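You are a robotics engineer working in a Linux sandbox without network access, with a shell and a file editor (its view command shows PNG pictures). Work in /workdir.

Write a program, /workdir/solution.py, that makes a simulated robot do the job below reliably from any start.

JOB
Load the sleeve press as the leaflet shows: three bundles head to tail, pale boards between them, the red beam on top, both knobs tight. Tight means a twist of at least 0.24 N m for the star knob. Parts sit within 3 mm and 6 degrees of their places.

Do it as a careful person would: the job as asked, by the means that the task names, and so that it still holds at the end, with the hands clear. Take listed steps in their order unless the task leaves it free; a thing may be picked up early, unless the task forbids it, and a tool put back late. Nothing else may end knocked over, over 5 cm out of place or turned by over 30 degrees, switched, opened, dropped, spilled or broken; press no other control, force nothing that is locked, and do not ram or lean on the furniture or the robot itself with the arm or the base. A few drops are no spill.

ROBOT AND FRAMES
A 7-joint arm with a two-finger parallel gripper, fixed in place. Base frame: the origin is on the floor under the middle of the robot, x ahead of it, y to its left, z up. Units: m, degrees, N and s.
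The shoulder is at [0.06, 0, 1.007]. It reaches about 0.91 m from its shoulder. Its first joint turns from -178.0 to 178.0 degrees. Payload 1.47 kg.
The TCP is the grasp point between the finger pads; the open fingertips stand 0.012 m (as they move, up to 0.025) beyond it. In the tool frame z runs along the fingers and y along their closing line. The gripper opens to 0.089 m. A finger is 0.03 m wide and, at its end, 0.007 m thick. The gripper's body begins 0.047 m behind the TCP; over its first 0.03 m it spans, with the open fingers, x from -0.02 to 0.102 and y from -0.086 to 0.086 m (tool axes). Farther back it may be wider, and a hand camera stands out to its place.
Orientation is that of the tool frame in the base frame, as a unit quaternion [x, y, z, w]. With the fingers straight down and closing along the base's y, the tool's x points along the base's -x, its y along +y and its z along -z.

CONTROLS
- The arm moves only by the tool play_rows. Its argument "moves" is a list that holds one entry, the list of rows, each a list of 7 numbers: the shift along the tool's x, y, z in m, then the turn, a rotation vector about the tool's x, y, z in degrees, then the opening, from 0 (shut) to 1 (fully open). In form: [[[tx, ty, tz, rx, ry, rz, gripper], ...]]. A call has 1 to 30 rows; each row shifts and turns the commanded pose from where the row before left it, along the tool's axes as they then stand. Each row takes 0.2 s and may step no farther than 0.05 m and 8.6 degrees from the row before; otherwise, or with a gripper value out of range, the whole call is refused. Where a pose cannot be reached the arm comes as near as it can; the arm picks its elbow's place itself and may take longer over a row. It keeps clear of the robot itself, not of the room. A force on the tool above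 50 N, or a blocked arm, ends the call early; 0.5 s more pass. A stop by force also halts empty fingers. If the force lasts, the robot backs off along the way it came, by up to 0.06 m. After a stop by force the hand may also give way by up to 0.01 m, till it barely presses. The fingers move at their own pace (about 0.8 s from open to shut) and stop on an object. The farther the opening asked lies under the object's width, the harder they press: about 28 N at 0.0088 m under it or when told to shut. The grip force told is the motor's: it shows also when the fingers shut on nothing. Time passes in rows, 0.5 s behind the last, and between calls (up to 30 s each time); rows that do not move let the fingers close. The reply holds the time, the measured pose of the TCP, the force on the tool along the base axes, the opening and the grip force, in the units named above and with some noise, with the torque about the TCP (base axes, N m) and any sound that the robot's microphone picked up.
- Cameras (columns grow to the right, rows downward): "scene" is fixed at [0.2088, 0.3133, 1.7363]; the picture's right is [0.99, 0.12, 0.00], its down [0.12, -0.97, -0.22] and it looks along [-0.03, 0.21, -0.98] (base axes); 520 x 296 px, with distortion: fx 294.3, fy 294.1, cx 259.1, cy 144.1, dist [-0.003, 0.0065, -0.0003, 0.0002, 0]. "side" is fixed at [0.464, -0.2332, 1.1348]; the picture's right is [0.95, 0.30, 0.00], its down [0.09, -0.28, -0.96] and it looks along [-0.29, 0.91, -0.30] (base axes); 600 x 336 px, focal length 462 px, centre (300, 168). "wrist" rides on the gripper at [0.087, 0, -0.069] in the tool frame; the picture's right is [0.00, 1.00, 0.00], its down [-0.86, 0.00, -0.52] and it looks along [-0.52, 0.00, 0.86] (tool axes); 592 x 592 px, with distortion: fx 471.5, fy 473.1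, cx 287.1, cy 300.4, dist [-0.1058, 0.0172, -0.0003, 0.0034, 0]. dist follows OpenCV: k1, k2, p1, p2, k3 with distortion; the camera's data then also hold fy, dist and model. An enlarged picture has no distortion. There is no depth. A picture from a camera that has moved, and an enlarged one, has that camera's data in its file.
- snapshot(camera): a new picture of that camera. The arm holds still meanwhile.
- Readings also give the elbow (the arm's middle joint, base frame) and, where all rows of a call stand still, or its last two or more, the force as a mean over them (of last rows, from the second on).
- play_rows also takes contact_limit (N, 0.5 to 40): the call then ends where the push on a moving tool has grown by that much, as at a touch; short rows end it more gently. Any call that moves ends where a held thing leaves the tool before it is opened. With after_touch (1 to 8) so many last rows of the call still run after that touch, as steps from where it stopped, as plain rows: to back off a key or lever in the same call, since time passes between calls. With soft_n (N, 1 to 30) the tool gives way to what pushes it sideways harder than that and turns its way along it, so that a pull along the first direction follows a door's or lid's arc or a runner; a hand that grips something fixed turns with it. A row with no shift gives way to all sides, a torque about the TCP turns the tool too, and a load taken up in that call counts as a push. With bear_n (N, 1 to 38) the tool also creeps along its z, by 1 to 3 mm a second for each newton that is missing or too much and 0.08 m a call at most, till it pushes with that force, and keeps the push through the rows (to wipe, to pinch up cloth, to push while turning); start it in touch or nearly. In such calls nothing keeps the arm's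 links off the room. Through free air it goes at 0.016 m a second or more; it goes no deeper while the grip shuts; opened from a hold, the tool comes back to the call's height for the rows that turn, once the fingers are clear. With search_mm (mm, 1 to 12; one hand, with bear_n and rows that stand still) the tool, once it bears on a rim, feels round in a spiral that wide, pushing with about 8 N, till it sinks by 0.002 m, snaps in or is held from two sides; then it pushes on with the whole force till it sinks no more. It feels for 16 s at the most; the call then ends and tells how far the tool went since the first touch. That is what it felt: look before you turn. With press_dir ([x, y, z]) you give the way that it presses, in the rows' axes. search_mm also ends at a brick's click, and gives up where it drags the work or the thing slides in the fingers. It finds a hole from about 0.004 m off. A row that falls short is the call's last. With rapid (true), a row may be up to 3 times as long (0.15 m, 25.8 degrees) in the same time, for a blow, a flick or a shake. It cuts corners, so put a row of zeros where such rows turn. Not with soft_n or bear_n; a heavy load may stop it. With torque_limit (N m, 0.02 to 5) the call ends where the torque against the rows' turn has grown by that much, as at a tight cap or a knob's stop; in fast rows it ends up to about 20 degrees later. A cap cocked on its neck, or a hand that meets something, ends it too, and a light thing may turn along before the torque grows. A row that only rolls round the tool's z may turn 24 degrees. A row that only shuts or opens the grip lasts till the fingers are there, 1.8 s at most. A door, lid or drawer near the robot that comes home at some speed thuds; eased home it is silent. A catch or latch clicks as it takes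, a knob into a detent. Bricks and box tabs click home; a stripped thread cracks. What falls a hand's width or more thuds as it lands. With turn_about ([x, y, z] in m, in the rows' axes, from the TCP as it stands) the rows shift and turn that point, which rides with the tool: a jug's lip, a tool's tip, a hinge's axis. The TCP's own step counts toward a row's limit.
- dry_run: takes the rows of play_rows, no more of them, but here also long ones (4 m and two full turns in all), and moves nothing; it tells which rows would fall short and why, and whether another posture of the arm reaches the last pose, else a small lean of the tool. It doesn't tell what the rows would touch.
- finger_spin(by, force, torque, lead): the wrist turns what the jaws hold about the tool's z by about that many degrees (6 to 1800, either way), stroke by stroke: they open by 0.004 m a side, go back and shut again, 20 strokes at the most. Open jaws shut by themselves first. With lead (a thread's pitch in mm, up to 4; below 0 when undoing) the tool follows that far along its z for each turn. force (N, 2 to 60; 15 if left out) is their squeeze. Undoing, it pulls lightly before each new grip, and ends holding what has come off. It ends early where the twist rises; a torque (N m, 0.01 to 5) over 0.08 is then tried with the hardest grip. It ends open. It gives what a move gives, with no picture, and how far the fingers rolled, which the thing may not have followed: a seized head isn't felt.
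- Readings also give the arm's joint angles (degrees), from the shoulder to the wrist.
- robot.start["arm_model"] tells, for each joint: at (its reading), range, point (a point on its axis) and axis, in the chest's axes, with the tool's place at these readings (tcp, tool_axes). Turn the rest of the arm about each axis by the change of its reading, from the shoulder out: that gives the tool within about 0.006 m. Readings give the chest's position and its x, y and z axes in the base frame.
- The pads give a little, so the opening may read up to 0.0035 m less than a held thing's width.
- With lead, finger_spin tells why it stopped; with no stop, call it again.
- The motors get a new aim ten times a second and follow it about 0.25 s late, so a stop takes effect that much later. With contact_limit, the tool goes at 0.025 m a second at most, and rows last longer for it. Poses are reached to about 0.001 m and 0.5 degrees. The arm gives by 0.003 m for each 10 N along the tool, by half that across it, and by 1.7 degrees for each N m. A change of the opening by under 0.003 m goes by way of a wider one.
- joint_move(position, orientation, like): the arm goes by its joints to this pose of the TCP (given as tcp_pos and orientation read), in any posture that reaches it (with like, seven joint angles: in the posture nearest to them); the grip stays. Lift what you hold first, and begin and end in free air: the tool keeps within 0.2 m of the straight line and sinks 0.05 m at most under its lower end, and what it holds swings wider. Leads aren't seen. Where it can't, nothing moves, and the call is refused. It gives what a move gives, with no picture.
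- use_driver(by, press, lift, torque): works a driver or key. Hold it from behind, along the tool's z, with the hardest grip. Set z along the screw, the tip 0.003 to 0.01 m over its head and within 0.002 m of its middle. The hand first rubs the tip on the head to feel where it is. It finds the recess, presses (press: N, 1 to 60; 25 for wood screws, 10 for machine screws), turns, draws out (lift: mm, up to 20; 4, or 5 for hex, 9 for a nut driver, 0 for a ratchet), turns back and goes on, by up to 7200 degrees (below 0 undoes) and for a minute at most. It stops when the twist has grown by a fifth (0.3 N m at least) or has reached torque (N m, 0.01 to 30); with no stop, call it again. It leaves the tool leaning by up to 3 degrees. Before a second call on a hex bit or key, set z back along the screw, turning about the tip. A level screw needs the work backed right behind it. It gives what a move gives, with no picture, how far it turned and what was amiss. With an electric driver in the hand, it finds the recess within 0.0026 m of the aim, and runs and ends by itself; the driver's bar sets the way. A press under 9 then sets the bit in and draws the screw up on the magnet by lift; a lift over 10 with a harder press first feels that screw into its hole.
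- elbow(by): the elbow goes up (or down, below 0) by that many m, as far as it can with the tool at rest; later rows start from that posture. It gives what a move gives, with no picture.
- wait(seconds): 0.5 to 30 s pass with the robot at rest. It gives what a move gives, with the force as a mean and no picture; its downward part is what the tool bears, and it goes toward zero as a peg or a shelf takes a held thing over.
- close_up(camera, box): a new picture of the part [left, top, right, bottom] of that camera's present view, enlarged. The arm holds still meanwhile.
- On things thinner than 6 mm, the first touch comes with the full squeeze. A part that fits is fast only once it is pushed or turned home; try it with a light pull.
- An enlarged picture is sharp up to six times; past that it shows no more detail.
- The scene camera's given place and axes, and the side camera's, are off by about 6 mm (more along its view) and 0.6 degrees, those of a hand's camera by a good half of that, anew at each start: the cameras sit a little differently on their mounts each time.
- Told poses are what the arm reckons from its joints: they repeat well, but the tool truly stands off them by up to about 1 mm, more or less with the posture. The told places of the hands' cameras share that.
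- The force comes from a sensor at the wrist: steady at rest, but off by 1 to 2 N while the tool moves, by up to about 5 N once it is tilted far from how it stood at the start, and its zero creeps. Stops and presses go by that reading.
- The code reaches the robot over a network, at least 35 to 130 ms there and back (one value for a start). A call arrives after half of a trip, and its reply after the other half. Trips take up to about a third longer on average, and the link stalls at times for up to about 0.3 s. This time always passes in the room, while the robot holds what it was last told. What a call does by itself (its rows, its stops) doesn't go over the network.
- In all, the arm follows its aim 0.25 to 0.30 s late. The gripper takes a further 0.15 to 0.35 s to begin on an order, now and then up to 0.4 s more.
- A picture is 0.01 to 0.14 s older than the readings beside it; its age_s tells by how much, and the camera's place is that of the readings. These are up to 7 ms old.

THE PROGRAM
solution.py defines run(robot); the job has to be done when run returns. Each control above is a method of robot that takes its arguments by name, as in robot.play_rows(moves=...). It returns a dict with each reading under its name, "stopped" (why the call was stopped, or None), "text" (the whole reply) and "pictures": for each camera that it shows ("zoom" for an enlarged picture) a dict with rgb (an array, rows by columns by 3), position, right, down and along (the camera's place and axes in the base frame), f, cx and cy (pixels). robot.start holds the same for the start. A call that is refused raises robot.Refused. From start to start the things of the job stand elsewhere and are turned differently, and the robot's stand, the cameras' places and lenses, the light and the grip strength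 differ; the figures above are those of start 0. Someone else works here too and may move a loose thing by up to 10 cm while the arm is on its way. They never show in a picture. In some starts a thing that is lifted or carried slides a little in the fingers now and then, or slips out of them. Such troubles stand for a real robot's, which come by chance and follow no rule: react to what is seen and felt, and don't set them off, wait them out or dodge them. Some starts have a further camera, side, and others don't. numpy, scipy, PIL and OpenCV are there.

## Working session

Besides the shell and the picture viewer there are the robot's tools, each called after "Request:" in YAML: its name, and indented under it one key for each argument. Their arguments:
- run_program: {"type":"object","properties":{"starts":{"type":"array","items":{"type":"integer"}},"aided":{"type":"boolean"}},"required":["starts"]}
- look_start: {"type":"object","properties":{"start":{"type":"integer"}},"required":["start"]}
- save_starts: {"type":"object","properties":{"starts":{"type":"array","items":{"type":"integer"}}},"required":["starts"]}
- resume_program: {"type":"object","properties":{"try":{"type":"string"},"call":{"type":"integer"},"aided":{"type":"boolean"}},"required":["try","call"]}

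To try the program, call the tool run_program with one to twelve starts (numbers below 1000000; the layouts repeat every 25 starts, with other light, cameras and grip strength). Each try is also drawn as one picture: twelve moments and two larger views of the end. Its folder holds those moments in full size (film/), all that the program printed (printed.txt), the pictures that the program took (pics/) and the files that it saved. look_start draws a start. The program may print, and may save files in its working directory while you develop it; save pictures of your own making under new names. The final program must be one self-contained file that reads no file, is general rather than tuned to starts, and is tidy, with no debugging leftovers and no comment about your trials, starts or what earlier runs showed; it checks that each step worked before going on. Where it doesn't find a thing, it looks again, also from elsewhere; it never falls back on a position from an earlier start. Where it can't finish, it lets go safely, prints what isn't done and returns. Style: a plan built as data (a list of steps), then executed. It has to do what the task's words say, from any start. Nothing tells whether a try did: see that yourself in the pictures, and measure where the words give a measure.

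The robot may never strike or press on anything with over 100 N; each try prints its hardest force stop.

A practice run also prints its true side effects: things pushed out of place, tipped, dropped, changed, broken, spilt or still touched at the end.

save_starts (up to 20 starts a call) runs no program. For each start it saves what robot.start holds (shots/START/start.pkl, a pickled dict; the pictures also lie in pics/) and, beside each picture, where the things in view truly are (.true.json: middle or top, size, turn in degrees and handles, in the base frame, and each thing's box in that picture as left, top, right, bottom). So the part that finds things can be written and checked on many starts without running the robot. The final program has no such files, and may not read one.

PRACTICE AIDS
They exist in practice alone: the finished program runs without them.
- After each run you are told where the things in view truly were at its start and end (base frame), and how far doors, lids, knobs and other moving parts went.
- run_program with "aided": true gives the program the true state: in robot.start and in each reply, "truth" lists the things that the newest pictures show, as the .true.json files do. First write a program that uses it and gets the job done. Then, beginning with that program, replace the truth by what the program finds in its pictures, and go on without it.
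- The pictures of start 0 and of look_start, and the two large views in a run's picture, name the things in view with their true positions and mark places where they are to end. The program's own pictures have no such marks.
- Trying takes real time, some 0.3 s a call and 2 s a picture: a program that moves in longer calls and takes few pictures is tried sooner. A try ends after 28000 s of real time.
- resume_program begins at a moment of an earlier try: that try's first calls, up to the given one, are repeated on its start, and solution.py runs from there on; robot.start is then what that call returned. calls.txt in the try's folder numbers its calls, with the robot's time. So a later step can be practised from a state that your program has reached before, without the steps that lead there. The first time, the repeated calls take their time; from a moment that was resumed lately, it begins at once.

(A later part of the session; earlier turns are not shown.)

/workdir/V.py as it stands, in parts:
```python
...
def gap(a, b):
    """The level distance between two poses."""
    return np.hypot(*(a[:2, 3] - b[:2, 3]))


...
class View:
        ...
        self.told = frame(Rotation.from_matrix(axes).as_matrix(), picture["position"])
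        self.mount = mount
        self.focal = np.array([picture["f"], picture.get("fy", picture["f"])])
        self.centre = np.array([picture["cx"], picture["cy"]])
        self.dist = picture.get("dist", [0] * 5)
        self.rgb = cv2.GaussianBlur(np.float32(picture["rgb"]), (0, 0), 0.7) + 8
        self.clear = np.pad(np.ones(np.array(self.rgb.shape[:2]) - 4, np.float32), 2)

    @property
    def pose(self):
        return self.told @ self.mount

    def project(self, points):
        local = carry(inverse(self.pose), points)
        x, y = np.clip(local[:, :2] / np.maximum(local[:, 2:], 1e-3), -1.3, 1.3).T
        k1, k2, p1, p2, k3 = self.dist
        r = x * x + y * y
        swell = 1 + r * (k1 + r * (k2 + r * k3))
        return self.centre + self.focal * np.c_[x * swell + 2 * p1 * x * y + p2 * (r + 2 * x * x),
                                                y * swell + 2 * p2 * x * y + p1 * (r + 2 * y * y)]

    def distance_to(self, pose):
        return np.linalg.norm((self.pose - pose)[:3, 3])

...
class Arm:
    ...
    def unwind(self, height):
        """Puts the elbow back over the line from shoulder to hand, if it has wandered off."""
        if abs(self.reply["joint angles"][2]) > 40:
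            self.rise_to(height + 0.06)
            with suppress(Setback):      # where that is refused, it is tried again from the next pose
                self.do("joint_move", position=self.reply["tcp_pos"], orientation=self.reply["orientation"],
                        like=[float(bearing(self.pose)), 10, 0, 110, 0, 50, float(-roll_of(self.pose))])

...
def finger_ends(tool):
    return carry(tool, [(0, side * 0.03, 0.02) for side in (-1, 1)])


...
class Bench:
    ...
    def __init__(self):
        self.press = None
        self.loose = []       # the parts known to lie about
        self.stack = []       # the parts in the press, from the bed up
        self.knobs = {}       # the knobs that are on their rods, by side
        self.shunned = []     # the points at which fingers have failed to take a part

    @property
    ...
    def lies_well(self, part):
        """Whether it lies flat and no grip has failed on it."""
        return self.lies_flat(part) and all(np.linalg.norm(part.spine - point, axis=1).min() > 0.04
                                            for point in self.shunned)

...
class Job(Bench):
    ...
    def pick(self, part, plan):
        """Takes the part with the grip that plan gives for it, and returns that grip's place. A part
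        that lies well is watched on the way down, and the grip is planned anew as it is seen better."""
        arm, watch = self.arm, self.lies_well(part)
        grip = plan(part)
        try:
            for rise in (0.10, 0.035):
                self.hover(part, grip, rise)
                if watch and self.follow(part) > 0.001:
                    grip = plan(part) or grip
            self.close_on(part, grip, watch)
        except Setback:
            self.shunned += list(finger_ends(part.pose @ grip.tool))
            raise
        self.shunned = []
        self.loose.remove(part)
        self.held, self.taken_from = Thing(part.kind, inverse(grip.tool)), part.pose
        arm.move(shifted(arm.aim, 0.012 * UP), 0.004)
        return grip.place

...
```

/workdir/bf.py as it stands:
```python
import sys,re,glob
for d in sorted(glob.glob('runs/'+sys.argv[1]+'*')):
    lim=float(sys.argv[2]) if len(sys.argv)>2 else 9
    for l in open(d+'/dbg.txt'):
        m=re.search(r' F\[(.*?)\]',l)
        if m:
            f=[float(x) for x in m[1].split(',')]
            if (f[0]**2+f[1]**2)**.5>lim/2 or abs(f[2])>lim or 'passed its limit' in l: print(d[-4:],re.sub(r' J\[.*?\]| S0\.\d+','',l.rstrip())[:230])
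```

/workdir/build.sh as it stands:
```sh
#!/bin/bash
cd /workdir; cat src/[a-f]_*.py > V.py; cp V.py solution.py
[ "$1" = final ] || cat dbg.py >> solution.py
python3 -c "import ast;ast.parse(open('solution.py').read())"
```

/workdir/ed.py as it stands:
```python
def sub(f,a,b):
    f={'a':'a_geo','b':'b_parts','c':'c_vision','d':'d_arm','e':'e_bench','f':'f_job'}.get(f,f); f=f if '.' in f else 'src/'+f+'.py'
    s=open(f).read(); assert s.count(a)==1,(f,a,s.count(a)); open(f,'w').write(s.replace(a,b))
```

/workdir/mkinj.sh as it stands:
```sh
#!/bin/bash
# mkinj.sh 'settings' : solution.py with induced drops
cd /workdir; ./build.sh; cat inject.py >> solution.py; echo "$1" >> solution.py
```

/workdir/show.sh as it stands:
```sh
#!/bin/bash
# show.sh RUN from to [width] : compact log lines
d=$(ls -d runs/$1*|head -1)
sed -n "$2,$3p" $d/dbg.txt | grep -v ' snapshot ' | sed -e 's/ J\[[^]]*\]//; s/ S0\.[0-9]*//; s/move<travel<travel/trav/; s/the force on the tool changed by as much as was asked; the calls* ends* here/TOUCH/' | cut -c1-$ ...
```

Request:
run_program:
  starts: [2012,2013,2014,2015,2016,2017,2018,2019,2020,2021,2022,2023]

```text
start 2012: the program ran to its end; ended at 933 s after 366 calls; force stops 0; side effects: none; picture: runs/033_start2012/film.png
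truly, at the start (base frame, m): yellow strapped bundle middle [0.054, 0.564, 0.762], turned -42.0 degrees; pale pressing board middle [0.122, 0.733, 0.767], turned 45.0 degrees; yellow strapped bundle middle [0.202, 0.416, 0.762], turned 10.0 degrees; pale pressing board middle [0.182, 0.673, 0.767], turned 45.0 degrees; yellow strapped bundle middle [0.323, 0.295, 0.762], turned -41.0 degrees; red beam middle [0.431, 0.424, 0.77], turned 45.0 degrees; star knob middle [0.44, 0.322, 0.762], turned 111.0 degrees; star knob middle [0.497, 0.4, 0.762], turned -111.0 degrees; iron press bed middle [0.293, 0.534, 0.816], turned -45.0 degrees; press kit board middle [0.272, 0.513, 0.751], turned -45.0 degrees
truly, at the end (base frame, m): yellow strapped bundle middle [0.294, 0.535, 0.778], turned -45.0 degrees; pale pressing board middle [0.294, 0.535, 0.823], turned 135.0 degrees; yellow strapped bundle middle [0.293, 0.535, 0.808], turned 135.0 degrees; pale pressing board middle [0.293, 0.534, 0.793], turned 135.0 degrees; yellow strapped bundle middle [0.294, 0.535, 0.838], turned -45.0 degrees; red beam middle [0.294, 0.535, 0.856], turned 135.0 degrees; star knob middle [0.36, 0.468, 0.875], turned -167.0 degrees; star knob middle [0.227, 0.601, 0.875], turned 7.0 degrees; iron press bed middle [0.294, 0.534, 0.816], turned -45.0 degrees; press kit board middle [0.272, 0.513, 0.751], turned -45.0 degrees; press leaflet middle [0.392, 0.827, 0.873], turned -41.0 degrees
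lay the first bundle, wide end to the right: the part slipped out of the fingers
lay the first bundle, wide end to the right: the part slipped out of the fingers
lay the red beam: the part slipped out of the fingers
lay the red beam: the part slipped out of the fingers
The press is loaded and both knobs are tight.

start 2013: the program ran to its end; ended at 747 s after 268 calls; force stops 0; side effects: none; picture: runs/033_start2013/film.png
truly, at the start (base frame, m): yellow strapped bundle middle [0.019, 0.599, 0.762], turned -42.0 degrees; pale pressing board middle [0.087, 0.769, 0.767], turned 45.0 degrees; yellow strapped bundle middle [0.153, 0.465, 0.762], turned -47.0 degrees; pale pressing board middle [0.147, 0.709, 0.767], turned 45.0 degrees; yellow strapped bundle middle [0.288, 0.33, 0.762], turned -41.0 degrees; red beam middle [0.396, 0.46, 0.77], turned 45.0 degrees; star knob middle [0.435, 0.37, 0.762], turned -118.0 degrees; star knob middle [0.481, 0.424, 0.762], turned -45.0 degrees; press kit board middle [0.237, 0.548, 0.751], turned -45.0 degrees; iron press bed middle [0.258, 0.569, 0.816], turned -45.0 degrees
truly, at the end (base frame, m): yellow strapped bundle middle [0.259, 0.57, 0.778], turned -45.0 degrees; pale pressing board middle [0.257, 0.57, 0.823], turned 135.0 degrees; yellow strapped bundle middle [0.257, 0.57, 0.808], turned 135.0 degrees; pale pressing board middle [0.259, 0.57, 0.793], turned 135.0 degrees; yellow strapped bundle middle [0.258, 0.571, 0.838], turned -45.0 degrees; red beam middle [0.258, 0.57, 0.856], turned 135.0 degrees; star knob middle [0.325, 0.503, 0.875], turned -32.0 degrees; star knob middle [0.192, 0.636, 0.875], turned 74.0 degrees; iron press bed middle [0.258, 0.569, 0.816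], turned -45.0 degrees; press kit board middle [0.237, 0.548, 0.751], turned -45.0 degrees; press leaflet middle [0.533, 0.709, 0.873], turned -39.0 degrees
The press is loaded and both knobs are tight.

start 2014: the program ran to its end; ended at 754 s after 278 calls; force stops 0; side effects: none; picture: runs/033_start2014/film.png
truly, at the start (base frame, m): yellow strapped bundle middle [0.387, 0.46, 0.762], turned -87.0 degrees; pale pressing board middle [0.555, 0.532, 0.767], turned 0.0 degrees; yellow strapped bundle middle [0.387, 0.27, 0.762], turned -92.0 degrees; pale pressing board middle [0.555, 0.447, 0.767], turned 0.0 degrees; yellow strapped bundle middle [0.387, 0.08, 0.762], turned -86.0 degrees; red beam middle [0.555, 0.095, 0.77], turned 0.0 degrees; star knob middle [0.505, 0.01, 0.762], turned -90.0 degrees; star knob middle [0.59, 0.01, 0.762], turned -90.0 degrees; press kit board middle [0.505, 0.27, 0.751], turned -90.0 degrees; iron press bed middle [0.535, 0.27, 0.816], turned -90.0 degrees
truly, at the end (base frame, m): yellow strapped bundle middle [0.536, 0.271, 0.778], turned -90.0 degrees; pale pressing board middle [0.536, 0.271, 0.823], turned 90.0 degrees; yellow strapped bundle middle [0.535, 0.272, 0.808], turned 90.0 degrees; pale pressing board middle [0.536, 0.271, 0.793], turned 90.0 degrees; yellow strapped bundle middle [0.536, 0.271, 0.838], turned -90.0 degrees; red beam middle [0.535, 0.271, 0.857], turned 90.0 degrees; star knob middle [0.535, 0.176, 0.875], turned -13.0 degrees; star knob middle [0.535, 0.364, 0.875], turned 32.0 degrees; iron press bed middle [0.535, 0.27, 0.816], turned -90.0 degrees; press kit board middle [0.505, 0.27, 0.751], turned -90.0 degrees; press leaflet middle [0.852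, 0.344, 0.873], turned -87.0 degrees
The press is loaded and both knobs are tight.

start 2015: the program ran to its end; ended at 744 s after 259 calls; force stops 0; side effects: none; picture: runs/033_start2015/film.png
truly, at the start (base frame, m): yellow strapped bundle middle [0.09, 0.599, 0.762], turned -42.0 degrees; pale pressing board middle [0.158, 0.769, 0.767], turned 45.0 degrees; yellow strapped bundle middle [0.224, 0.465, 0.762], turned -47.0 degrees; pale pressing board middle [0.218, 0.709, 0.767], turned 45.0 degrees; yellow strapped bundle middle [0.359, 0.33, 0.762], turned -41.0 degrees; red beam middle [0.467, 0.46, 0.77], turned 45.0 degrees; star knob middle [0.465, 0.365, 0.762], turned -78.0 degrees; star knob middle [0.544, 0.416, 0.762], turned -54.0 degrees; press kit board middle [0.308, 0.548, 0.751], turned -45.0 degrees; iron press bed middle [0.329, 0.569, 0.816], turned -45.0 degrees
truly, at the end (base frame, m): yellow strapped bundle middle [0.33, 0.57, 0.778], turned -45.0 degrees; pale pressing board middle [0.329, 0.57, 0.823], turned 135.0 degrees; yellow strapped bundle middle [0.329, 0.57, 0.808], turned 135.0 degrees; pale pressing board middle [0.33, 0.57, 0.793], turned 135.0 degrees; yellow strapped bundle middle [0.329, 0.571, 0.838], turned -45.0 degrees; red beam middle [0.329, 0.571, 0.856], turned 135.0 degrees; star knob middle [0.263, 0.636, 0.875], turned 31.0 degrees; star knob middle [0.396, 0.503, 0.875], turned 37.0 degrees; iron press bed middle [0.329, 0.57, 0.816], turned -45.0 degrees; press kit board middle [0.308, 0.548, 0.751], turned -45.0 degrees; press leaflet middle [0.536, 0.759, 0.873], turned -39.0 degrees
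The press is loaded and both knobs are tight.

start 2016: the program ran to its end; ended at 910 s after 349 calls; force stops 0; side effects: none; picture: runs/033_start2016/film.png
truly, at the start (base frame, m): yellow strapped bundle middle [0.064, 0.6, 0.762], turned -51.0 degrees; pale pressing board middle [0.158, 0.769, 0.767], turned 45.0 degrees; yellow strapped bundle middle [0.224, 0.465, 0.762], turned -47.0 degrees; pale pressing board middle [0.218, 0.709, 0.767], turned 45.0 degrees; yellow strapped bundle middle [0.359, 0.33, 0.762], turned -41.0 degrees; red beam middle [0.467, 0.46, 0.77], turned 45.0 degrees; star knob middle [0.491, 0.364, 0.762], turned -45.0 degrees; star knob middle [0.535, 0.425, 0.762], turned -22.0 degrees; iron press bed middle [0.329, 0.569, 0.816], turned -45.0 degrees; press kit board middle [0.308, 0.548, 0.751], turned -45.0 degrees
truly, at the end (base frame, m): yellow strapped bundle middle [0.33, 0.57, 0.778], turned -45.0 degrees; pale pressing board middle [0.33, 0.57, 0.823], turned 135.0 degrees; yellow strapped bundle middle [0.328, 0.57, 0.808], turned 135.0 degrees; pale pressing board middle [0.329, 0.571, 0.793], turned 135.0 degrees; yellow strapped bundle middle [0.329, 0.571, 0.838], turned -45.0 degrees; red beam middle [0.329, 0.57, 0.856], turned 135.0 degrees; star knob middle [0.395, 0.503, 0.875], turned 44.0 degrees; star knob middle [0.263, 0.636, 0.875], turned 103.0 degrees; iron press bed middle [0.329, 0.569, 0.816], turned -45.0 degrees; press kit board middle [0.308, 0.548, 0.751], turned -45.0 degrees; press leaflet middle [0.593, 0.755, 0.873], turned -49.0 degrees
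lay the second bundle, wide end to the left: the part slipped out of the fingers
lay the third bundle, wide end to the right: the bundle has slid too far in the fingers
The press is loaded and both knobs are tight.

start 2017: the program ran to its end; ended at 789 s after 294 calls; force stops 0; side effects: none; picture: runs/033_start2017/film.png
truly, at the start (base frame, m): yellow strapped bundle middle [0.054, 0.634, 0.762], turned -42.0 degrees; pale pressing board middle [0.122, 0.804, 0.767], turned 45.0 degrees; yellow strapped bundle middle [0.189, 0.5, 0.762], turned -47.0 degrees; pale pressing board middle [0.182, 0.744, 0.767], turned 45.0 degrees; yellow strapped bundle middle [0.332, 0.355, 0.762], turned -56.0 degrees; red beam middle [0.431, 0.495, 0.77], turned 45.0 degrees; star knob middle [0.456, 0.4, 0.762], turned -45.0 degrees; star knob middle [0.501, 0.456, 0.762], turned 57.0 degrees; iron press bed middle [0.293, 0.605, 0.816], turned -45.0 degrees; press kit board middle [0.272, 0.583, 0.751], turned -45.0 degrees
truly, at the end (base frame, m): yellow strapped bundle middle [0.294, 0.606, 0.778], turned -45.0 degrees; pale pressing board middle [0.294, 0.605, 0.823], turned 135.0 degrees; yellow strapped bundle middle [0.293, 0.606, 0.808], turned 135.0 degrees; pale pressing board middle [0.294, 0.606, 0.793], turned 135.0 degrees; yellow strapped bundle middle [0.294, 0.606, 0.838], turned -45.0 degrees; red beam middle [0.294, 0.605, 0.856], turned 135.0 degrees; star knob middle [0.36, 0.539, 0.875], turned 31.0 degrees; star knob middle [0.227, 0.672, 0.875], turned 174.0 degrees; iron press bed middle [0.293, 0.605, 0.816], turned -45.0 degrees; press kit board middle [0.272, 0.584, 0.751], turned -45.0 degrees; press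 leaflet middle [0.56, 0.73, 0.873], turned -47.0 degrees
The press is loaded and both knobs are tight.

start 2018: the program ran to its end; ended at 1101 s after 460 calls; force stops 0; side effects: none; picture: runs/033_start2018/film.png
truly, at the start (base frame, m): yellow strapped bundle middle [-0.016, 0.564, 0.762], turned -42.0 degrees; pale pressing board middle [0.052, 0.733, 0.767], turned 45.0 degrees; yellow strapped bundle middle [0.165, 0.405, 0.762], turned 44.0 degrees; pale pressing board middle [0.112, 0.673, 0.767], turned 45.0 degrees; yellow strapped bundle middle [0.252, 0.295, 0.762], turned -41.0 degrees; red beam middle [0.361, 0.424, 0.77], turned 45.0 degrees; star knob middle [0.372, 0.321, 0.762], turned 162.0 degrees; star knob middle [0.445, 0.389, 0.762], turned -45.0 degrees; iron press bed middle [0.223, 0.534, 0.816], turned -45.0 degrees; press kit board middle [0.202, 0.513, 0.751], turned -45.0 degrees
truly, at the end (base frame, m): yellow strapped bundle middle [0.223, 0.535, 0.778], turned -45.0 degrees; pale pressing board middle [0.223, 0.535, 0.823], turned 135.0 degrees; yellow strapped bundle middle [0.223, 0.535, 0.808], turned 135.0 degrees; pale pressing board middle [0.223, 0.535, 0.793], turned 135.0 degrees; yellow strapped bundle middle [0.223, 0.535, 0.838], turned -45.0 degrees; red beam middle [0.223, 0.534, 0.857], turned 134.0 degrees; star knob middle [0.157, 0.601, 0.875], turned -75.0 degrees; star knob middle [0.289, 0.467, 0.875], turned 22.0 degrees; iron press bed middle [0.223, 0.534, 0.816], turned -45.0 degrees; press kit board middle [0.202, 0.513, 0.751], turned -45.0 degrees; press leaflet middle [0.498, 0.693, 0.873], turned -39.0 degrees
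lay the first bundle, wide end to the right: the bundle has slid too far in the fingers
lay the first bundle, wide end to the right: the part slipped out of the fingers
lay the first board: the part slipped out of the fingers
lay the third bundle, wide end to the right: the part slipped out of the fingers
lay the red beam: the part slipped out of the fingers
set a knob on the right rod: the knob isn't seen as it was
set a knob on the right rod: the part slipped out of the fingers
The press is loaded and both knobs are tight.

start 2019: the program ran to its end; ended at 822 s after 300 calls; force stops 0; side effects: none; picture: runs/033_start2019/film.png
truly, at the start (base frame, m): yellow strapped bundle middle [0.054, 0.564, 0.762], turned -42.0 degrees; pale pressing board middle [0.122, 0.733, 0.767], turned 45.0 degrees; yellow strapped bundle middle [0.189, 0.429, 0.762], turned -47.0 degrees; pale pressing board middle [0.182, 0.673, 0.767], turned 45.0 degrees; yellow strapped bundle middle [0.323, 0.295, 0.762], turned -41.0 degrees; red beam middle [0.431, 0.424, 0.77], turned 45.0 degrees; star knob middle [0.456, 0.329, 0.762], turned -45.0 degrees; star knob middle [0.506, 0.372, 0.762], turned -148.0 degrees; iron press bed middle [0.293, 0.534, 0.816], turned -45.0 degrees; press kit board middle [0.272, 0.513, 0.751], turned -45.0 degrees
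truly, at the end (base frame, m): yellow strapped bundle middle [0.294, 0.535, 0.778], turned -45.0 degrees; pale pressing board middle [0.293, 0.534, 0.823], turned 135.0 degrees; yellow strapped bundle middle [0.293, 0.534, 0.808], turned 135.0 degrees; pale pressing board middle [0.293, 0.535, 0.793], turned 135.0 degrees; yellow strapped bundle middle [0.294, 0.535, 0.838], turned -45.0 degrees; red beam middle [0.294, 0.535, 0.856], turned 135.0 degrees; star knob middle [0.227, 0.601, 0.875], turned 70.0 degrees; star knob middle [0.36, 0.467, 0.875], turned -66.0 degrees; iron press bed middle [0.294, 0.534, 0.816], turned -45.0 degrees; press kit board middle [0.272, 0.513, 0.751], turned -45.0 degrees; press leaflet middle [0.524, 0.725, 0.873], turned -54.0 degrees
lay the first board: the part slipped out of the fingers
The press is loaded and both knobs are tight.

start 2020: the program ran to its end; ended at 747 s after 270 calls; force stops 0; side effects: none; picture: runs/033_start2020/film.png
truly, at the start (base frame, m): yellow strapped bundle middle [0.387, 0.41, 0.762], turned -87.0 degrees; pale pressing board middle [0.555, 0.482, 0.767], turned 0.0 degrees; yellow strapped bundle middle [0.397, 0.217, 0.762], turned -154.0 degrees; pale pressing board middle [0.555, 0.397, 0.767], turned 0.0 degrees; yellow strapped bundle middle [0.387, 0.03, 0.762], turned -86.0 degrees; red beam middle [0.555, 0.045, 0.77], turned 0.0 degrees; star knob middle [0.505, -0.04, 0.762], turned -90.0 degrees; star knob middle [0.59, -0.04, 0.762], turned -90.0 degrees
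truly, at the end (base frame, m): yellow strapped bundle middle [0.536, 0.22, 0.778], turned -90.0 degrees; pale pressing board middle [0.536, 0.221, 0.823], turned 90.0 degrees; yellow strapped bundle middle [0.536, 0.22, 0.808], turned 90.0 degrees; pale pressing board middle [0.536, 0.221, 0.793], turned 90.0 degrees; yellow strapped bundle middle [0.536, 0.22, 0.838], turned -90.0 degrees; red beam middle [0.536, 0.221, 0.856], turned 90.0 degrees; star knob middle [0.535, 0.314, 0.875], turned 41.0 degrees; star knob middle [0.535, 0.126, 0.875], turned -1.0 degrees; iron press bed middle [0.535, 0.22, 0.816], turned -90.0 degrees; press kit board middle [0.505, 0.22, 0.751], turned -90.0 degrees; press leaflet middle [0.817, 0.131, 0.873], turned -93.0 degrees
The press is loaded and both knobs are tight.

start 2021: the program ran to its end; ended at 768 s after 274 calls; force stops 0; side effects: none; picture: runs/033_start2021/film.png
truly, at the start (base frame, m): yellow strapped bundle middle [0.161, 0.599, 0.762], turned -42.0 degrees; pale pressing board middle [0.228, 0.769, 0.767], turned 45.0 degrees; yellow strapped bundle middle [0.295, 0.465, 0.762], turned -47.0 degrees; pale pressing board middle [0.289, 0.709, 0.767], turned 45.0 degrees; yellow strapped bundle middle [0.429, 0.33, 0.762], turned -41.0 degrees; red beam middle [0.537, 0.46, 0.77], turned 45.0 degrees; star knob middle [0.562, 0.364, 0.762], turned -45.0 degrees; star knob middle [0.622, 0.424, 0.762], turned -45.0 degrees
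truly, at the end (base frame, m): yellow strapped bundle middle [0.399, 0.57, 0.778], turned -45.0 degrees; pale pressing board middle [0.4, 0.57, 0.823], turned 135.0 degrees; yellow strapped bundle middle [0.399, 0.57, 0.808], turned 135.0 degrees; pale pressing board middle [0.4, 0.569, 0.793], turned 135.0 degrees; yellow strapped bundle middle [0.4, 0.57, 0.838], turned -45.0 degrees; red beam middle [0.4, 0.569, 0.856], turned 135.0 degrees; star knob middle [0.333, 0.636, 0.875], turned 57.0 degrees; star knob middle [0.466, 0.503, 0.875], turned 20.0 degrees; iron press bed middle [0.4, 0.569, 0.816], turned -45.0 degrees; press kit board middle [0.378, 0.548, 0.751], turned -45.0 degrees; press leaflet middle [0.625, 0.769, 0.873], turned -34.0 degrees
The press is loaded and both knobs are tight.

start 2022: the program ran to its end; ended at 874 s after 334 calls; force stops 0; side effects: none; picture: runs/033_start2022/film.png
truly, at the start (base frame, m): yellow strapped bundle middle [0.09, 0.599, 0.762], turned -42.0 degrees; pale pressing board middle [0.158, 0.769, 0.767], turned 45.0 degrees; yellow strapped bundle middle [0.224, 0.465, 0.762], turned -47.0 degrees; pale pressing board middle [0.218, 0.709, 0.767], turned 45.0 degrees; yellow strapped bundle middle [0.359, 0.33, 0.762], turned -41.0 degrees; red beam middle [0.467, 0.46, 0.77], turned 45.0 degrees; star knob middle [0.491, 0.364, 0.762], turned -45.0 degrees; star knob middle [0.552, 0.424, 0.762], turned -45.0 degrees
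truly, at the end (base frame, m): yellow strapped bundle middle [0.33, 0.57, 0.778], turned -45.0 degrees; pale pressing board middle [0.33, 0.569, 0.823], turned 135.0 degrees; yellow strapped bundle middle [0.329, 0.569, 0.808], turned 135.0 degrees; pale pressing board middle [0.329, 0.57, 0.793], turned 135.0 degrees; yellow strapped bundle middle [0.33, 0.57, 0.838], turned -45.0 degrees; red beam middle [0.33, 0.57, 0.856], turned 135.0 degrees; star knob middle [0.396, 0.503, 0.875], turned 27.0 degrees; star knob middle [0.263, 0.636, 0.875], turned 55.0 degrees; iron press bed middle [0.329, 0.569, 0.816], turned -45.0 degrees; press kit board middle [0.308, 0.548, 0.751], turned -45.0 degrees; press leaflet middle [0.522, 0.784, 0.873], turned -37.0 degrees
lay the third bundle, wide end to the right: the bundle doesn't lie as it did
lay the third bundle, wide end to the right: a pose was out of reach
The press is loaded and both knobs are tight.

start 2023: the program ran to its end; ended at 736 s after 259 calls; force stops 0; side effects: none; picture: runs/033_start2023/film.png
truly, at the start (base frame, m): yellow strapped bundle middle [0.019, 0.599, 0.762], turned -42.0 degrees; pale pressing board middle [0.087, 0.769, 0.767], turned 45.0 degrees; yellow strapped bundle middle [0.153, 0.465, 0.762], turned -47.0 degrees; pale pressing board middle [0.147, 0.709, 0.767], turned 45.0 degrees; yellow strapped bundle middle [0.288, 0.33, 0.762], turned -41.0 degrees; red beam middle [0.396, 0.46, 0.77], turned 45.0 degrees; star knob middle [0.421, 0.364, 0.762], turned -45.0 degrees; star knob middle [0.481, 0.424, 0.762], turned -45.0 degrees
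truly, at the end (base frame, m): yellow strapped bundle middle [0.259, 0.57, 0.778], turned -45.0 degrees; pale pressing board middle [0.258, 0.57, 0.823], turned 135.0 degrees; yellow strapped bundle middle [0.258, 0.569, 0.808], turned 135.0 degrees; pale pressing board middle [0.259, 0.57, 0.793], turned 135.0 degrees; yellow strapped bundle middle [0.258, 0.57, 0.838], turned -45.0 degrees; red beam middle [0.258, 0.571, 0.856], turned 135.0 degrees; star knob middle [0.192, 0.636, 0.875], turned 71.0 degrees; star knob middle [0.325, 0.503, 0.875], turned 31.0 degrees; iron press bed middle [0.258, 0.57, 0.816], turned -45.0 degrees; press kit board middle [0.237, 0.548, 0.751], turned -45.0 degrees; press leaflet middle [0.459, 0.81, 0.873], turned -47.0 degrees
The press is loaded and both knobs are tight.
```

```bash
cd /workdir; grep -n '!!!' runs/033_start20{22,16,18}/dbg.txt | cut -c1-150; python3 bf.py 033 | grep -v bear_n | cut -c1-200 | head -20
```

```text
runs/033_start2022/dbg.txt:232:!!! lay the third bundle, wide end to the right: the bundle doesn't lie as it did
runs/033_start2022/dbg.txt:274:!!! lay the third bundle, wide end to the right: a pose was out of reach
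runs/033_start2022/dbg.txt:519:!!! The press is loaded and both knobs are tight.
runs/033_start2016/dbg.txt:153:!!! lay the second bundle, wide end to the left: the part slipped out of the fingers
runs/033_start2016/dbg.txt:285:!!! lay the third bundle, wide end to the right: the bundle has slid too far in the fingers
runs/033_start2016/dbg.txt:546:!!! The press is loaded and both knobs are tight.
runs/033_start2018/dbg.txt:69:!!! lay the first bundle, wide end to the right: the bundle has slid too far in the fingers
runs/033_start2018/dbg.txt:72:!!! lay the first bundle, wide end to the right: the part slipped out of the fingers
runs/033_start2018/dbg.txt:146:!!! lay the first board: the part slipped out of the fingers
runs/033_start2018/dbg.txt:309:!!! lay the third bundle, wide end to the right: the part slipped out of the fingers
runs/033_start2018/dbg.txt:422:!!! lay the red beam: the part slipped out of the fingers
runs/033_start2018/dbg.txt:552:!!! set a knob on the right rod: the knob isn't seen as it was
runs/033_start2018/dbg.txt:587:!!! set a knob on the right rod: the part slipped out of the fingers
runs/033_start2018/dbg.txt:693:!!! The press is loaded and both knobs are tight.
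```

```bash
cd /workdir; sed -n '226,232p;250,276p' runs/033_start2022/dbg.txt | grep -v snapshot | cut -c1-330; echo; ./show.sh 033_start2016 272 292 150; echo; ./show.sh 033_start2018 56 76 190
```

```text
> follow bundle [190.1 -148.1 4.0 | 4.1 p0.0 r0.0] off 0.4
  144 t238 move<approach<hover 2 {'contact_limit': 12} [194.2 -147.3 42.8 | h-176.2 t13.3] w62.4 F[-0.5, -0.4, 0.2] J[22, 12, 20, 132, 14, 39, -108] S0.378 
  145 t240 feel<close_on<pick 7 {'contact_limit': 5} [193.5 -147.4 12.5 | h-175.7 t12.9] w62.4 F[-0.4, -0.3, 0.3] J[23, 16, 20, 133, 13, 34, -108] S0.374 
    fit#36 follow bundle [192.0 -149.5 5.9 | 5.5 p-0.1 r-0.0] 0.71/0.17
> follow bundle [230.1 -142.2 4.0 | 5.1 p0.0 r0.0] off 41.0
!!! lay the third bundle, wide end to the right: the bundle doesn't lie as it did
> plan_shift bundle take [220.2 -143.0 22.7 | h4.9 t32.0] off -9 open 16 put [229.2 -140.0 22.7 | h180.0 t32.0] slant 0
> plan_shift bundle take [220.2 -143.0 22.7 | h4.9 t32.0] off -9 open 16 put [229.2 -140.0 22.7 | h180.0 t32.0] slant 0
  163 t281 move<travel<travel 30  [215.6 -136.7 158.9 | h11.4 t31.5] w62.0 F[-0.5, -0.7, 0.6] J[29, 1, 30, 126, -38, 60, 113] S0.394 
  164 t282 move<travel<travel 2  [220.2 -142.9 156.8 | h4.8 t31.8] w62.0 F[-0.7, -0.4, 0.2] J[29, 2, 30, 125, -37, 64, 119] S0.401 
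  165 t284 move<approach<travel 4 {'contact_limit': 12} [220.7 -143.2 122.4 | h5.0 t31.8] w62.0 F[-0.6, -0.4, 0.0] J[29, 6, 29, 127, -41, 60, 123] S0.390 
  166 t287 move<approach<hover 6 {'contact_limit': 12} [220.4 -142.9 57.4 | h4.9 t32.0] w62.0 F[-0.5, -0.8, 0.2] J[34, 14, 24, 128, -48, 55, 131] S0.382 
  167 t288 move<approach<hover 2 {'contact_limit': 12} [220.3 -142.6 52.5 | h4.9 t32.0] w62.0 F[-0.6, -0.4, 0.0] J[34, 15, 23, 128, -48, 55, 132] S0.382 
  168 t290 feel<close_on<pick 7 {'contact_limit': 5} [220.8 -142.6 22.6 | h4.9 t32.0] w62.0 F[-0.5, -0.7, 0.2] J[35, 19, 22, 128, -52, 52, 136] S0.380 
  169 t293 grip<close_on<pick 2  [220.2 -143.0 22.3 | h4.8 t32.2] w42.8 F[-0.7, -0.5, 0.3] J[35, 19, 22, 128, -53, 53, 136] S0.380 
  170 t294 move<pick<make_way 5  [220.2 -143.0 34.7 | h4.9 t32.2] w42.8 F[-0.6, -0.5, -0.3] J[35, 18, 22, 128, -51, 53, 135] S0.380 
  171 t296 move<rise_to<travel 4  [220.1 -143.3 74.6 | h4.9 t32.2] w42.8 F[-0.6, -0.5, -0.6] J[34, 12, 24, 128, -46, 56, 129] S0.383 
  172 t302 move<travel<lay_down 27  [229.7 -139.9 74.8 | h-179.8 t31.7] w42.8 F[-0.3, 0.2, -0.4] J[26, 42, -2, 89, -146, -66, 51] S0.405 
  173 t304 move<approach<travel 3 {'contact_limit': 12} [229.1 -140.0 47.7 | h-179.9 t32.1] w42.8 F[-0.1, 0.2, -0.4] J[25, 44, -1, 90, -145, -63, 48] S0.401 
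  174 t306 feel<lower 7 {'contact_limit': 4} [229.2 -139.7 22.3 | h-179.9 t32.2] w42.8 F[-0.4, 0.0, 1.1] J[24, 47, 1, 89, -146, -61, 48] S0.400 stopped in row 7: TOUCH
> lower short -0.3 [220.0 -139.6 3.7 | -179.9 p-0.2 r-0.4]
  175 t307 grip<let_go<lay_down 2  [229.2 -139.7 22.3 | h-179.8 t32.3] w56.8 F[-0.2, -0.1, 0.4] J[24, 47, 1, 89, -146, -61, 48] S0.400 
  176 t309 move<let_go<lay_down 5  [229.1 -139.8 52.3 | h-179.9 t32.2] w56.8 F[-0.3, 0.1, 0.3] J[25, 44, 0, 90, -146, -63, 49] S0.401 
  177 t311 move<rise_to<travel 7  [229.1 -140.0 157.1 | h-179.8 t32.2] w88.8 F[0.2, -0.1, 0.5] J[27, 35, -2, 85, -147, -75, 57] S0.422 
  178 t314 move<travel<travel 19  [-101.1 -106.8 265.1 | h92.0 t29.3] w88.8 F[0.4, -0.7, 0.7] J[114, 78, -122, 68, -88, -95, 176] S0.461 out of reach, approached as far as the arm can: row 14 (row 14: joint 6, 7 at its end (1 is at the shoulder); short by 0.006 m and 1.0 degrees)
  179 t315 move<travel<travel 6  [-100.1 -106.9 264.2 | h92.0 t29.0] w88.8 F[-0.3, -0.7, 1.1] J[114, 78, -122, 69, -88, -95, 175] S0.460 out of reach, approached as far as the arm can: row 1 (row 1: joint 6, 7 at its end (1 is at the shoulder); short by 0.021 m and 5.0 degrees)
  180 t316 move<travel<travel 6  [-100.0 -106.8 264.1 | h92.0 t29.0] w88.8 F[-0.3, -0.6, 0.9] J[114, 78, -122, 69, -88, -95, 175] S0.460 out of reach, approached as far as the arm can: row 1 (row 1: joint 6, 7 at its end (1 is at the shoulder); short by 0.021 m and 5.0 degrees)
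  181 t317 move<travel<travel 6  [-100.0 -108.2 264.1 | h91.9 t29.1] w88.8 F[-0.5, -0.6, 0.6] J[114, 78, -122, 70, -88, -95, 175] S0.459 out of reach, approached as far as the arm can: row 1 (row 1: joint 6, 7 at its end (1 is at the shoulder); short by 0.021 m and 5.0 degrees)
  182 t317 move<travel<travel 5  [-100.0 -108.2 264.0 | h91.5 t29.5] w88.8 F[-0.7, -0.6, 0.6] J[115, 78, -122, 70, -88, -94, 175] S0.458 out of reach, approached as far as the arm can: row 1 (row 1: joint 6, 7 at its end (1 is at the shoulder); short by 0.027 m and 7.0 degrees)
  183 t318 move<travel<travel 5  [-100.0 -108.2 264.0 | h91.5 t29.5] w88.8 F[-0.2, -0.7, 0.3] J[115, 78, -122, 70, -88, -94, 175] S0.458 out of reach, approached as far as the arm can: row 1 (row 1: joint 6, 7 at its end (1 is at the shoulder); short by 0.027 m and 7.0 degrees)
!!! lay the third bundle, wide end to the right: a pose was out of reach
  184 t319 free_hand<carry_out<carry_out wait {'seconds': 0.5} [-100.0 -108.2 264.0 | h91.5 t29.5] w88.8 F[-0.3, -0.7, 0.4] J[115, 78, -122, 70, -88, -94, 175] S0.458 
  185 t324 unwind<travel<face joint_move  [-100.1 -108.6 264.1 | h91.7 t29.7] w88.8 F[-0.2, -0.5, 0.4] J[103, 2, -21, 113, -24, 43, 50] S0.457 

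> follow bundle [190.9 -148.3 4.0 | 3.9 p0.0 r0.0] off 0.2
  181 t314 move<approach<hover 2 {'contact_limit': 12} [195.2 -147.3 43.4 | h-176.3 t12.9] w62.4 F[0.6, 0.2, -0.1] 
  182 t316 feel<close_on<pick 8 {'contact_limit': 5} [194.8 -148.0 13.1 | h-176.3 t12.9] w62.4 F[0.6, 0.4, -0.1] 
    fit#39 follow bundle [191.0 -148.4 4.3 | 3.9 p-0.1 r0.0] 0.76/0.91
> follow bundle [191.2 -148.4 4.0 | 3.9 p0.0 r0.0] off 0.4
  184 t319 grip<close_on<pick 2  [194.9 -148.0 13.4 | h-176.2 t13.0] w45.6 F[0.9, 0.3, 0.5] 
  185 t320 move<pick<fetch 5  [194.7 -148.1 25.1 | h-176.2 t13.0] w45.6 F[0.7, 0.5, -0.2] 
  186 t323 move<rise_to<travel 8  [194.9 -148.2 157.3 | h-176.2 t13.0] w45.6 F[0.4, 0.8, -0.4] 
  187 t325 trav 10  [3.4 -0.3 158.0 | h-179.8 t13.3] w44.8 F[0.5, 0.6, 0.0] 
    fit#40 measure_held bundle [0.5 0.1 152.1 | -0.3 p3.2 r0.1] 0.56/0.73
> measure_held bundle [0.5 0.1 152.1 | -0.3 p3.2 r0.1] in hand [1.5 0.5 6.4]
!!! lay the third bundle, wide end to the right: the bundle has slid too far in the fingers
  189 t327 free_hand<carry_out<carry_out wait {'seconds': 0.5} [3.6 -0.6 158.2 | h-179.8 t13.3] w44.8 F[0.5, 0.6, -0.3] 
  190 t329 move<travel<lay_down 10  [202.1 -141.0 157.3 | h-179.5 t9.7] w44.8 F[0.6, 0.5, -0.4] 
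  191 t335 move<approach<travel 10 {'contact_limit': 12} [203.1 -140.4 35.0 | h-179.4 t10.1] w44.8 F[0.6, 0.3, -0.8] 
  192 t337 feel<lower 7 {'contact_limit': 4} [202.7 -140.1 13.2 | h-179.4 t10.2] w44.8 F[0.3, 0.2, 0.9] stopped in row 7: TOUCH
> lower short 3.2 [200.1 -139.7 7.2 | 0.1 p0.0 r0.1]
  193 t338 grip<let_go<lay_down 2  [202.7 -140.1 13.2 | h-179.4 t10.2] w58.4 F[0.3, 0.3, 0.1] 
  194 t340 move<let_go<lay_down 5  [203.0 -140.3 43.4 | h-179.4 t10.2] w58.4 F[0.4, 0.3, 0.1] 

> follow bundle [-189.8 -148.0 4.0 | 3.0 p0.0 r0.0] off 0.2
  45 t86 move<approach<hover 2 {'contact_limit': 12} [-185.9 -147.6 43.8 | h-176.9 t12.9] w61.9 F[-0.1, 0.1, 0.1] 
  46 t88 feel<close_on<pick 8 {'contact_limit': 5} [-186.2 -148.3 13.2 | h-177.5 t13.2] w61.9 F[0.1, 0.2, -0.1] 
    fit#5 follow bundle [-190.3 -147.8 5.2 | 3.0 p-0.1 r0.0] 0.74/0.91
> follow bundle [-189.4 -147.8 4.0 | 3.0 p0.0 r0.0] off 0.5
  48 t90 grip<close_on<pick 2  [-186.1 -148.1 13.7 | h-177.5 t13.2] w45.6 F[0.0, 0.4, 0.2] 
  49 t92 move<pick<fetch 5  [-185.8 -148.5 25.5 | h-177.5 t13.2] w45.6 F[0.0, 0.1, -0.3] 
  50 t94 move<rise_to<travel 8  [-186.1 -147.9 156.9 | h-177.6 t13.3] w45.6 F[0.2, 0.4, -0.4] 
  51 t97 trav 10  [3.2 0.3 157.1 | h-179.6 t12.8] w43.2 F[0.1, 0.3, -0.4] 
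    fit#6 measure_held bundle [3.8 -0.3 139.4 | 0.4 p0.8 r-0.2] 0.62/0.06
> measure_held bundle [11.6 -0.0 147.4 | 0.5 p-0.2 r-0.2] in hand [-10.3  -0.4   7.6]
!!! lay the first bundle, wide end to the right: the bundle has slid too far in the fingers
  53 t99 free_hand<carry_out<carry_out wait {'seconds': 0.5} [3.2 0.4 157.1 | h-179.6 t12.8] w43.2 F[0.0, 0.3, -0.4] 
  54 t102 move<travel<lay_down 9  [-189.4 -139.1 157.2 | h-179.9 t13.3] w0.0 F[0.0, 0.2, 0.2] heard: thud / stopped in row 9: the held thing left the tool; the commanded pose is now the meas
!!! lay the first bundle, wide end to the right: the part slipped out of the fingers
  55 t103 free_hand<carry_out<carry_out wait {'seconds': 0.5} [-189.3 -139.1 157.1 | h-179.9 t13.3] w0.0 F[0.0, 0.3, 0.1] 
  56 t106 trav 13  [-139.1 -95.3 297.9 | h115.1 t28.1] w88.8 F[0.0, 0.0, 0.0] 
  58 t110 trav 13  [201.2 -96.4 296.3 | h115.1 t28.1] w88.8 F[0.1, 0.2, 0.1] 
```

```bash
cd /workdir; python3 - <<'E'
from ed import sub
sub('d','''        """Puts the elbow back over the line from shoulder to hand, if it has wandered off."""
        if abs(self.reply["joint angles"][2]) > 40:
''','''        """Returns to the usual posture if the elbow has wandered off or the wrist has flipped over."""
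        joints = self.reply["joint angles"]
        if abs(joints[2]) > 40 or joints[5] < 0:
''')
sub('e','''        self.shunned = []     # the points at which fingers have failed to take a part
''','''        self.failures = []    # for each grip that has failed, the poses of the part and the tool
''')
sub('e','''    @property
    def intruders(self):''','''    @property
    def shunned(self):
        """The points at which fingers have failed to take a part that still lies there."""
        return [point for pose, tool in self.failures if any(gap(pose, part.pose) < 0.01 for part in self.loose)
                for point in finger_ends(tool)]

    @property
    def intruders(self):''')
sub('f','''        arm, watch = self.arm, self.lies_well(part)
        grip = plan(part)
''','''        arm, watch, listed = self.arm, self.lies_well(part), part.pose
        grip = plan(part)
''')
sub('f','''            self.shunned += list(finger_ends(part.pose @ grip.tool))
            raise
        self.shunned = []
''','''            self.failures.append((listed, part.pose @ grip.tool))
            raise
        self.failures = []
''')
E
grep -n 'shunned' src/* t*.py | cut -c1-170
```

```text
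src/e_bench.py:168:    def shunned(self):
src/e_bench.py:207:                                            for point in self.shunned)
src/e_bench.py:310:                and all(np.linalg.norm(finger_ends(tool) - point, axis=1).min() > 0.012 for point in self.shunned))
```

```bash
cd /workdir; ./mkinj.sh 'P_DROP=dict(bundle=.35,board=.6,beam=.7,knob=.8); REPEAT=dict(knob=1); SEED=2; P_LIFT=.3; U_MAX=.9'
```

```text
(no output)
```

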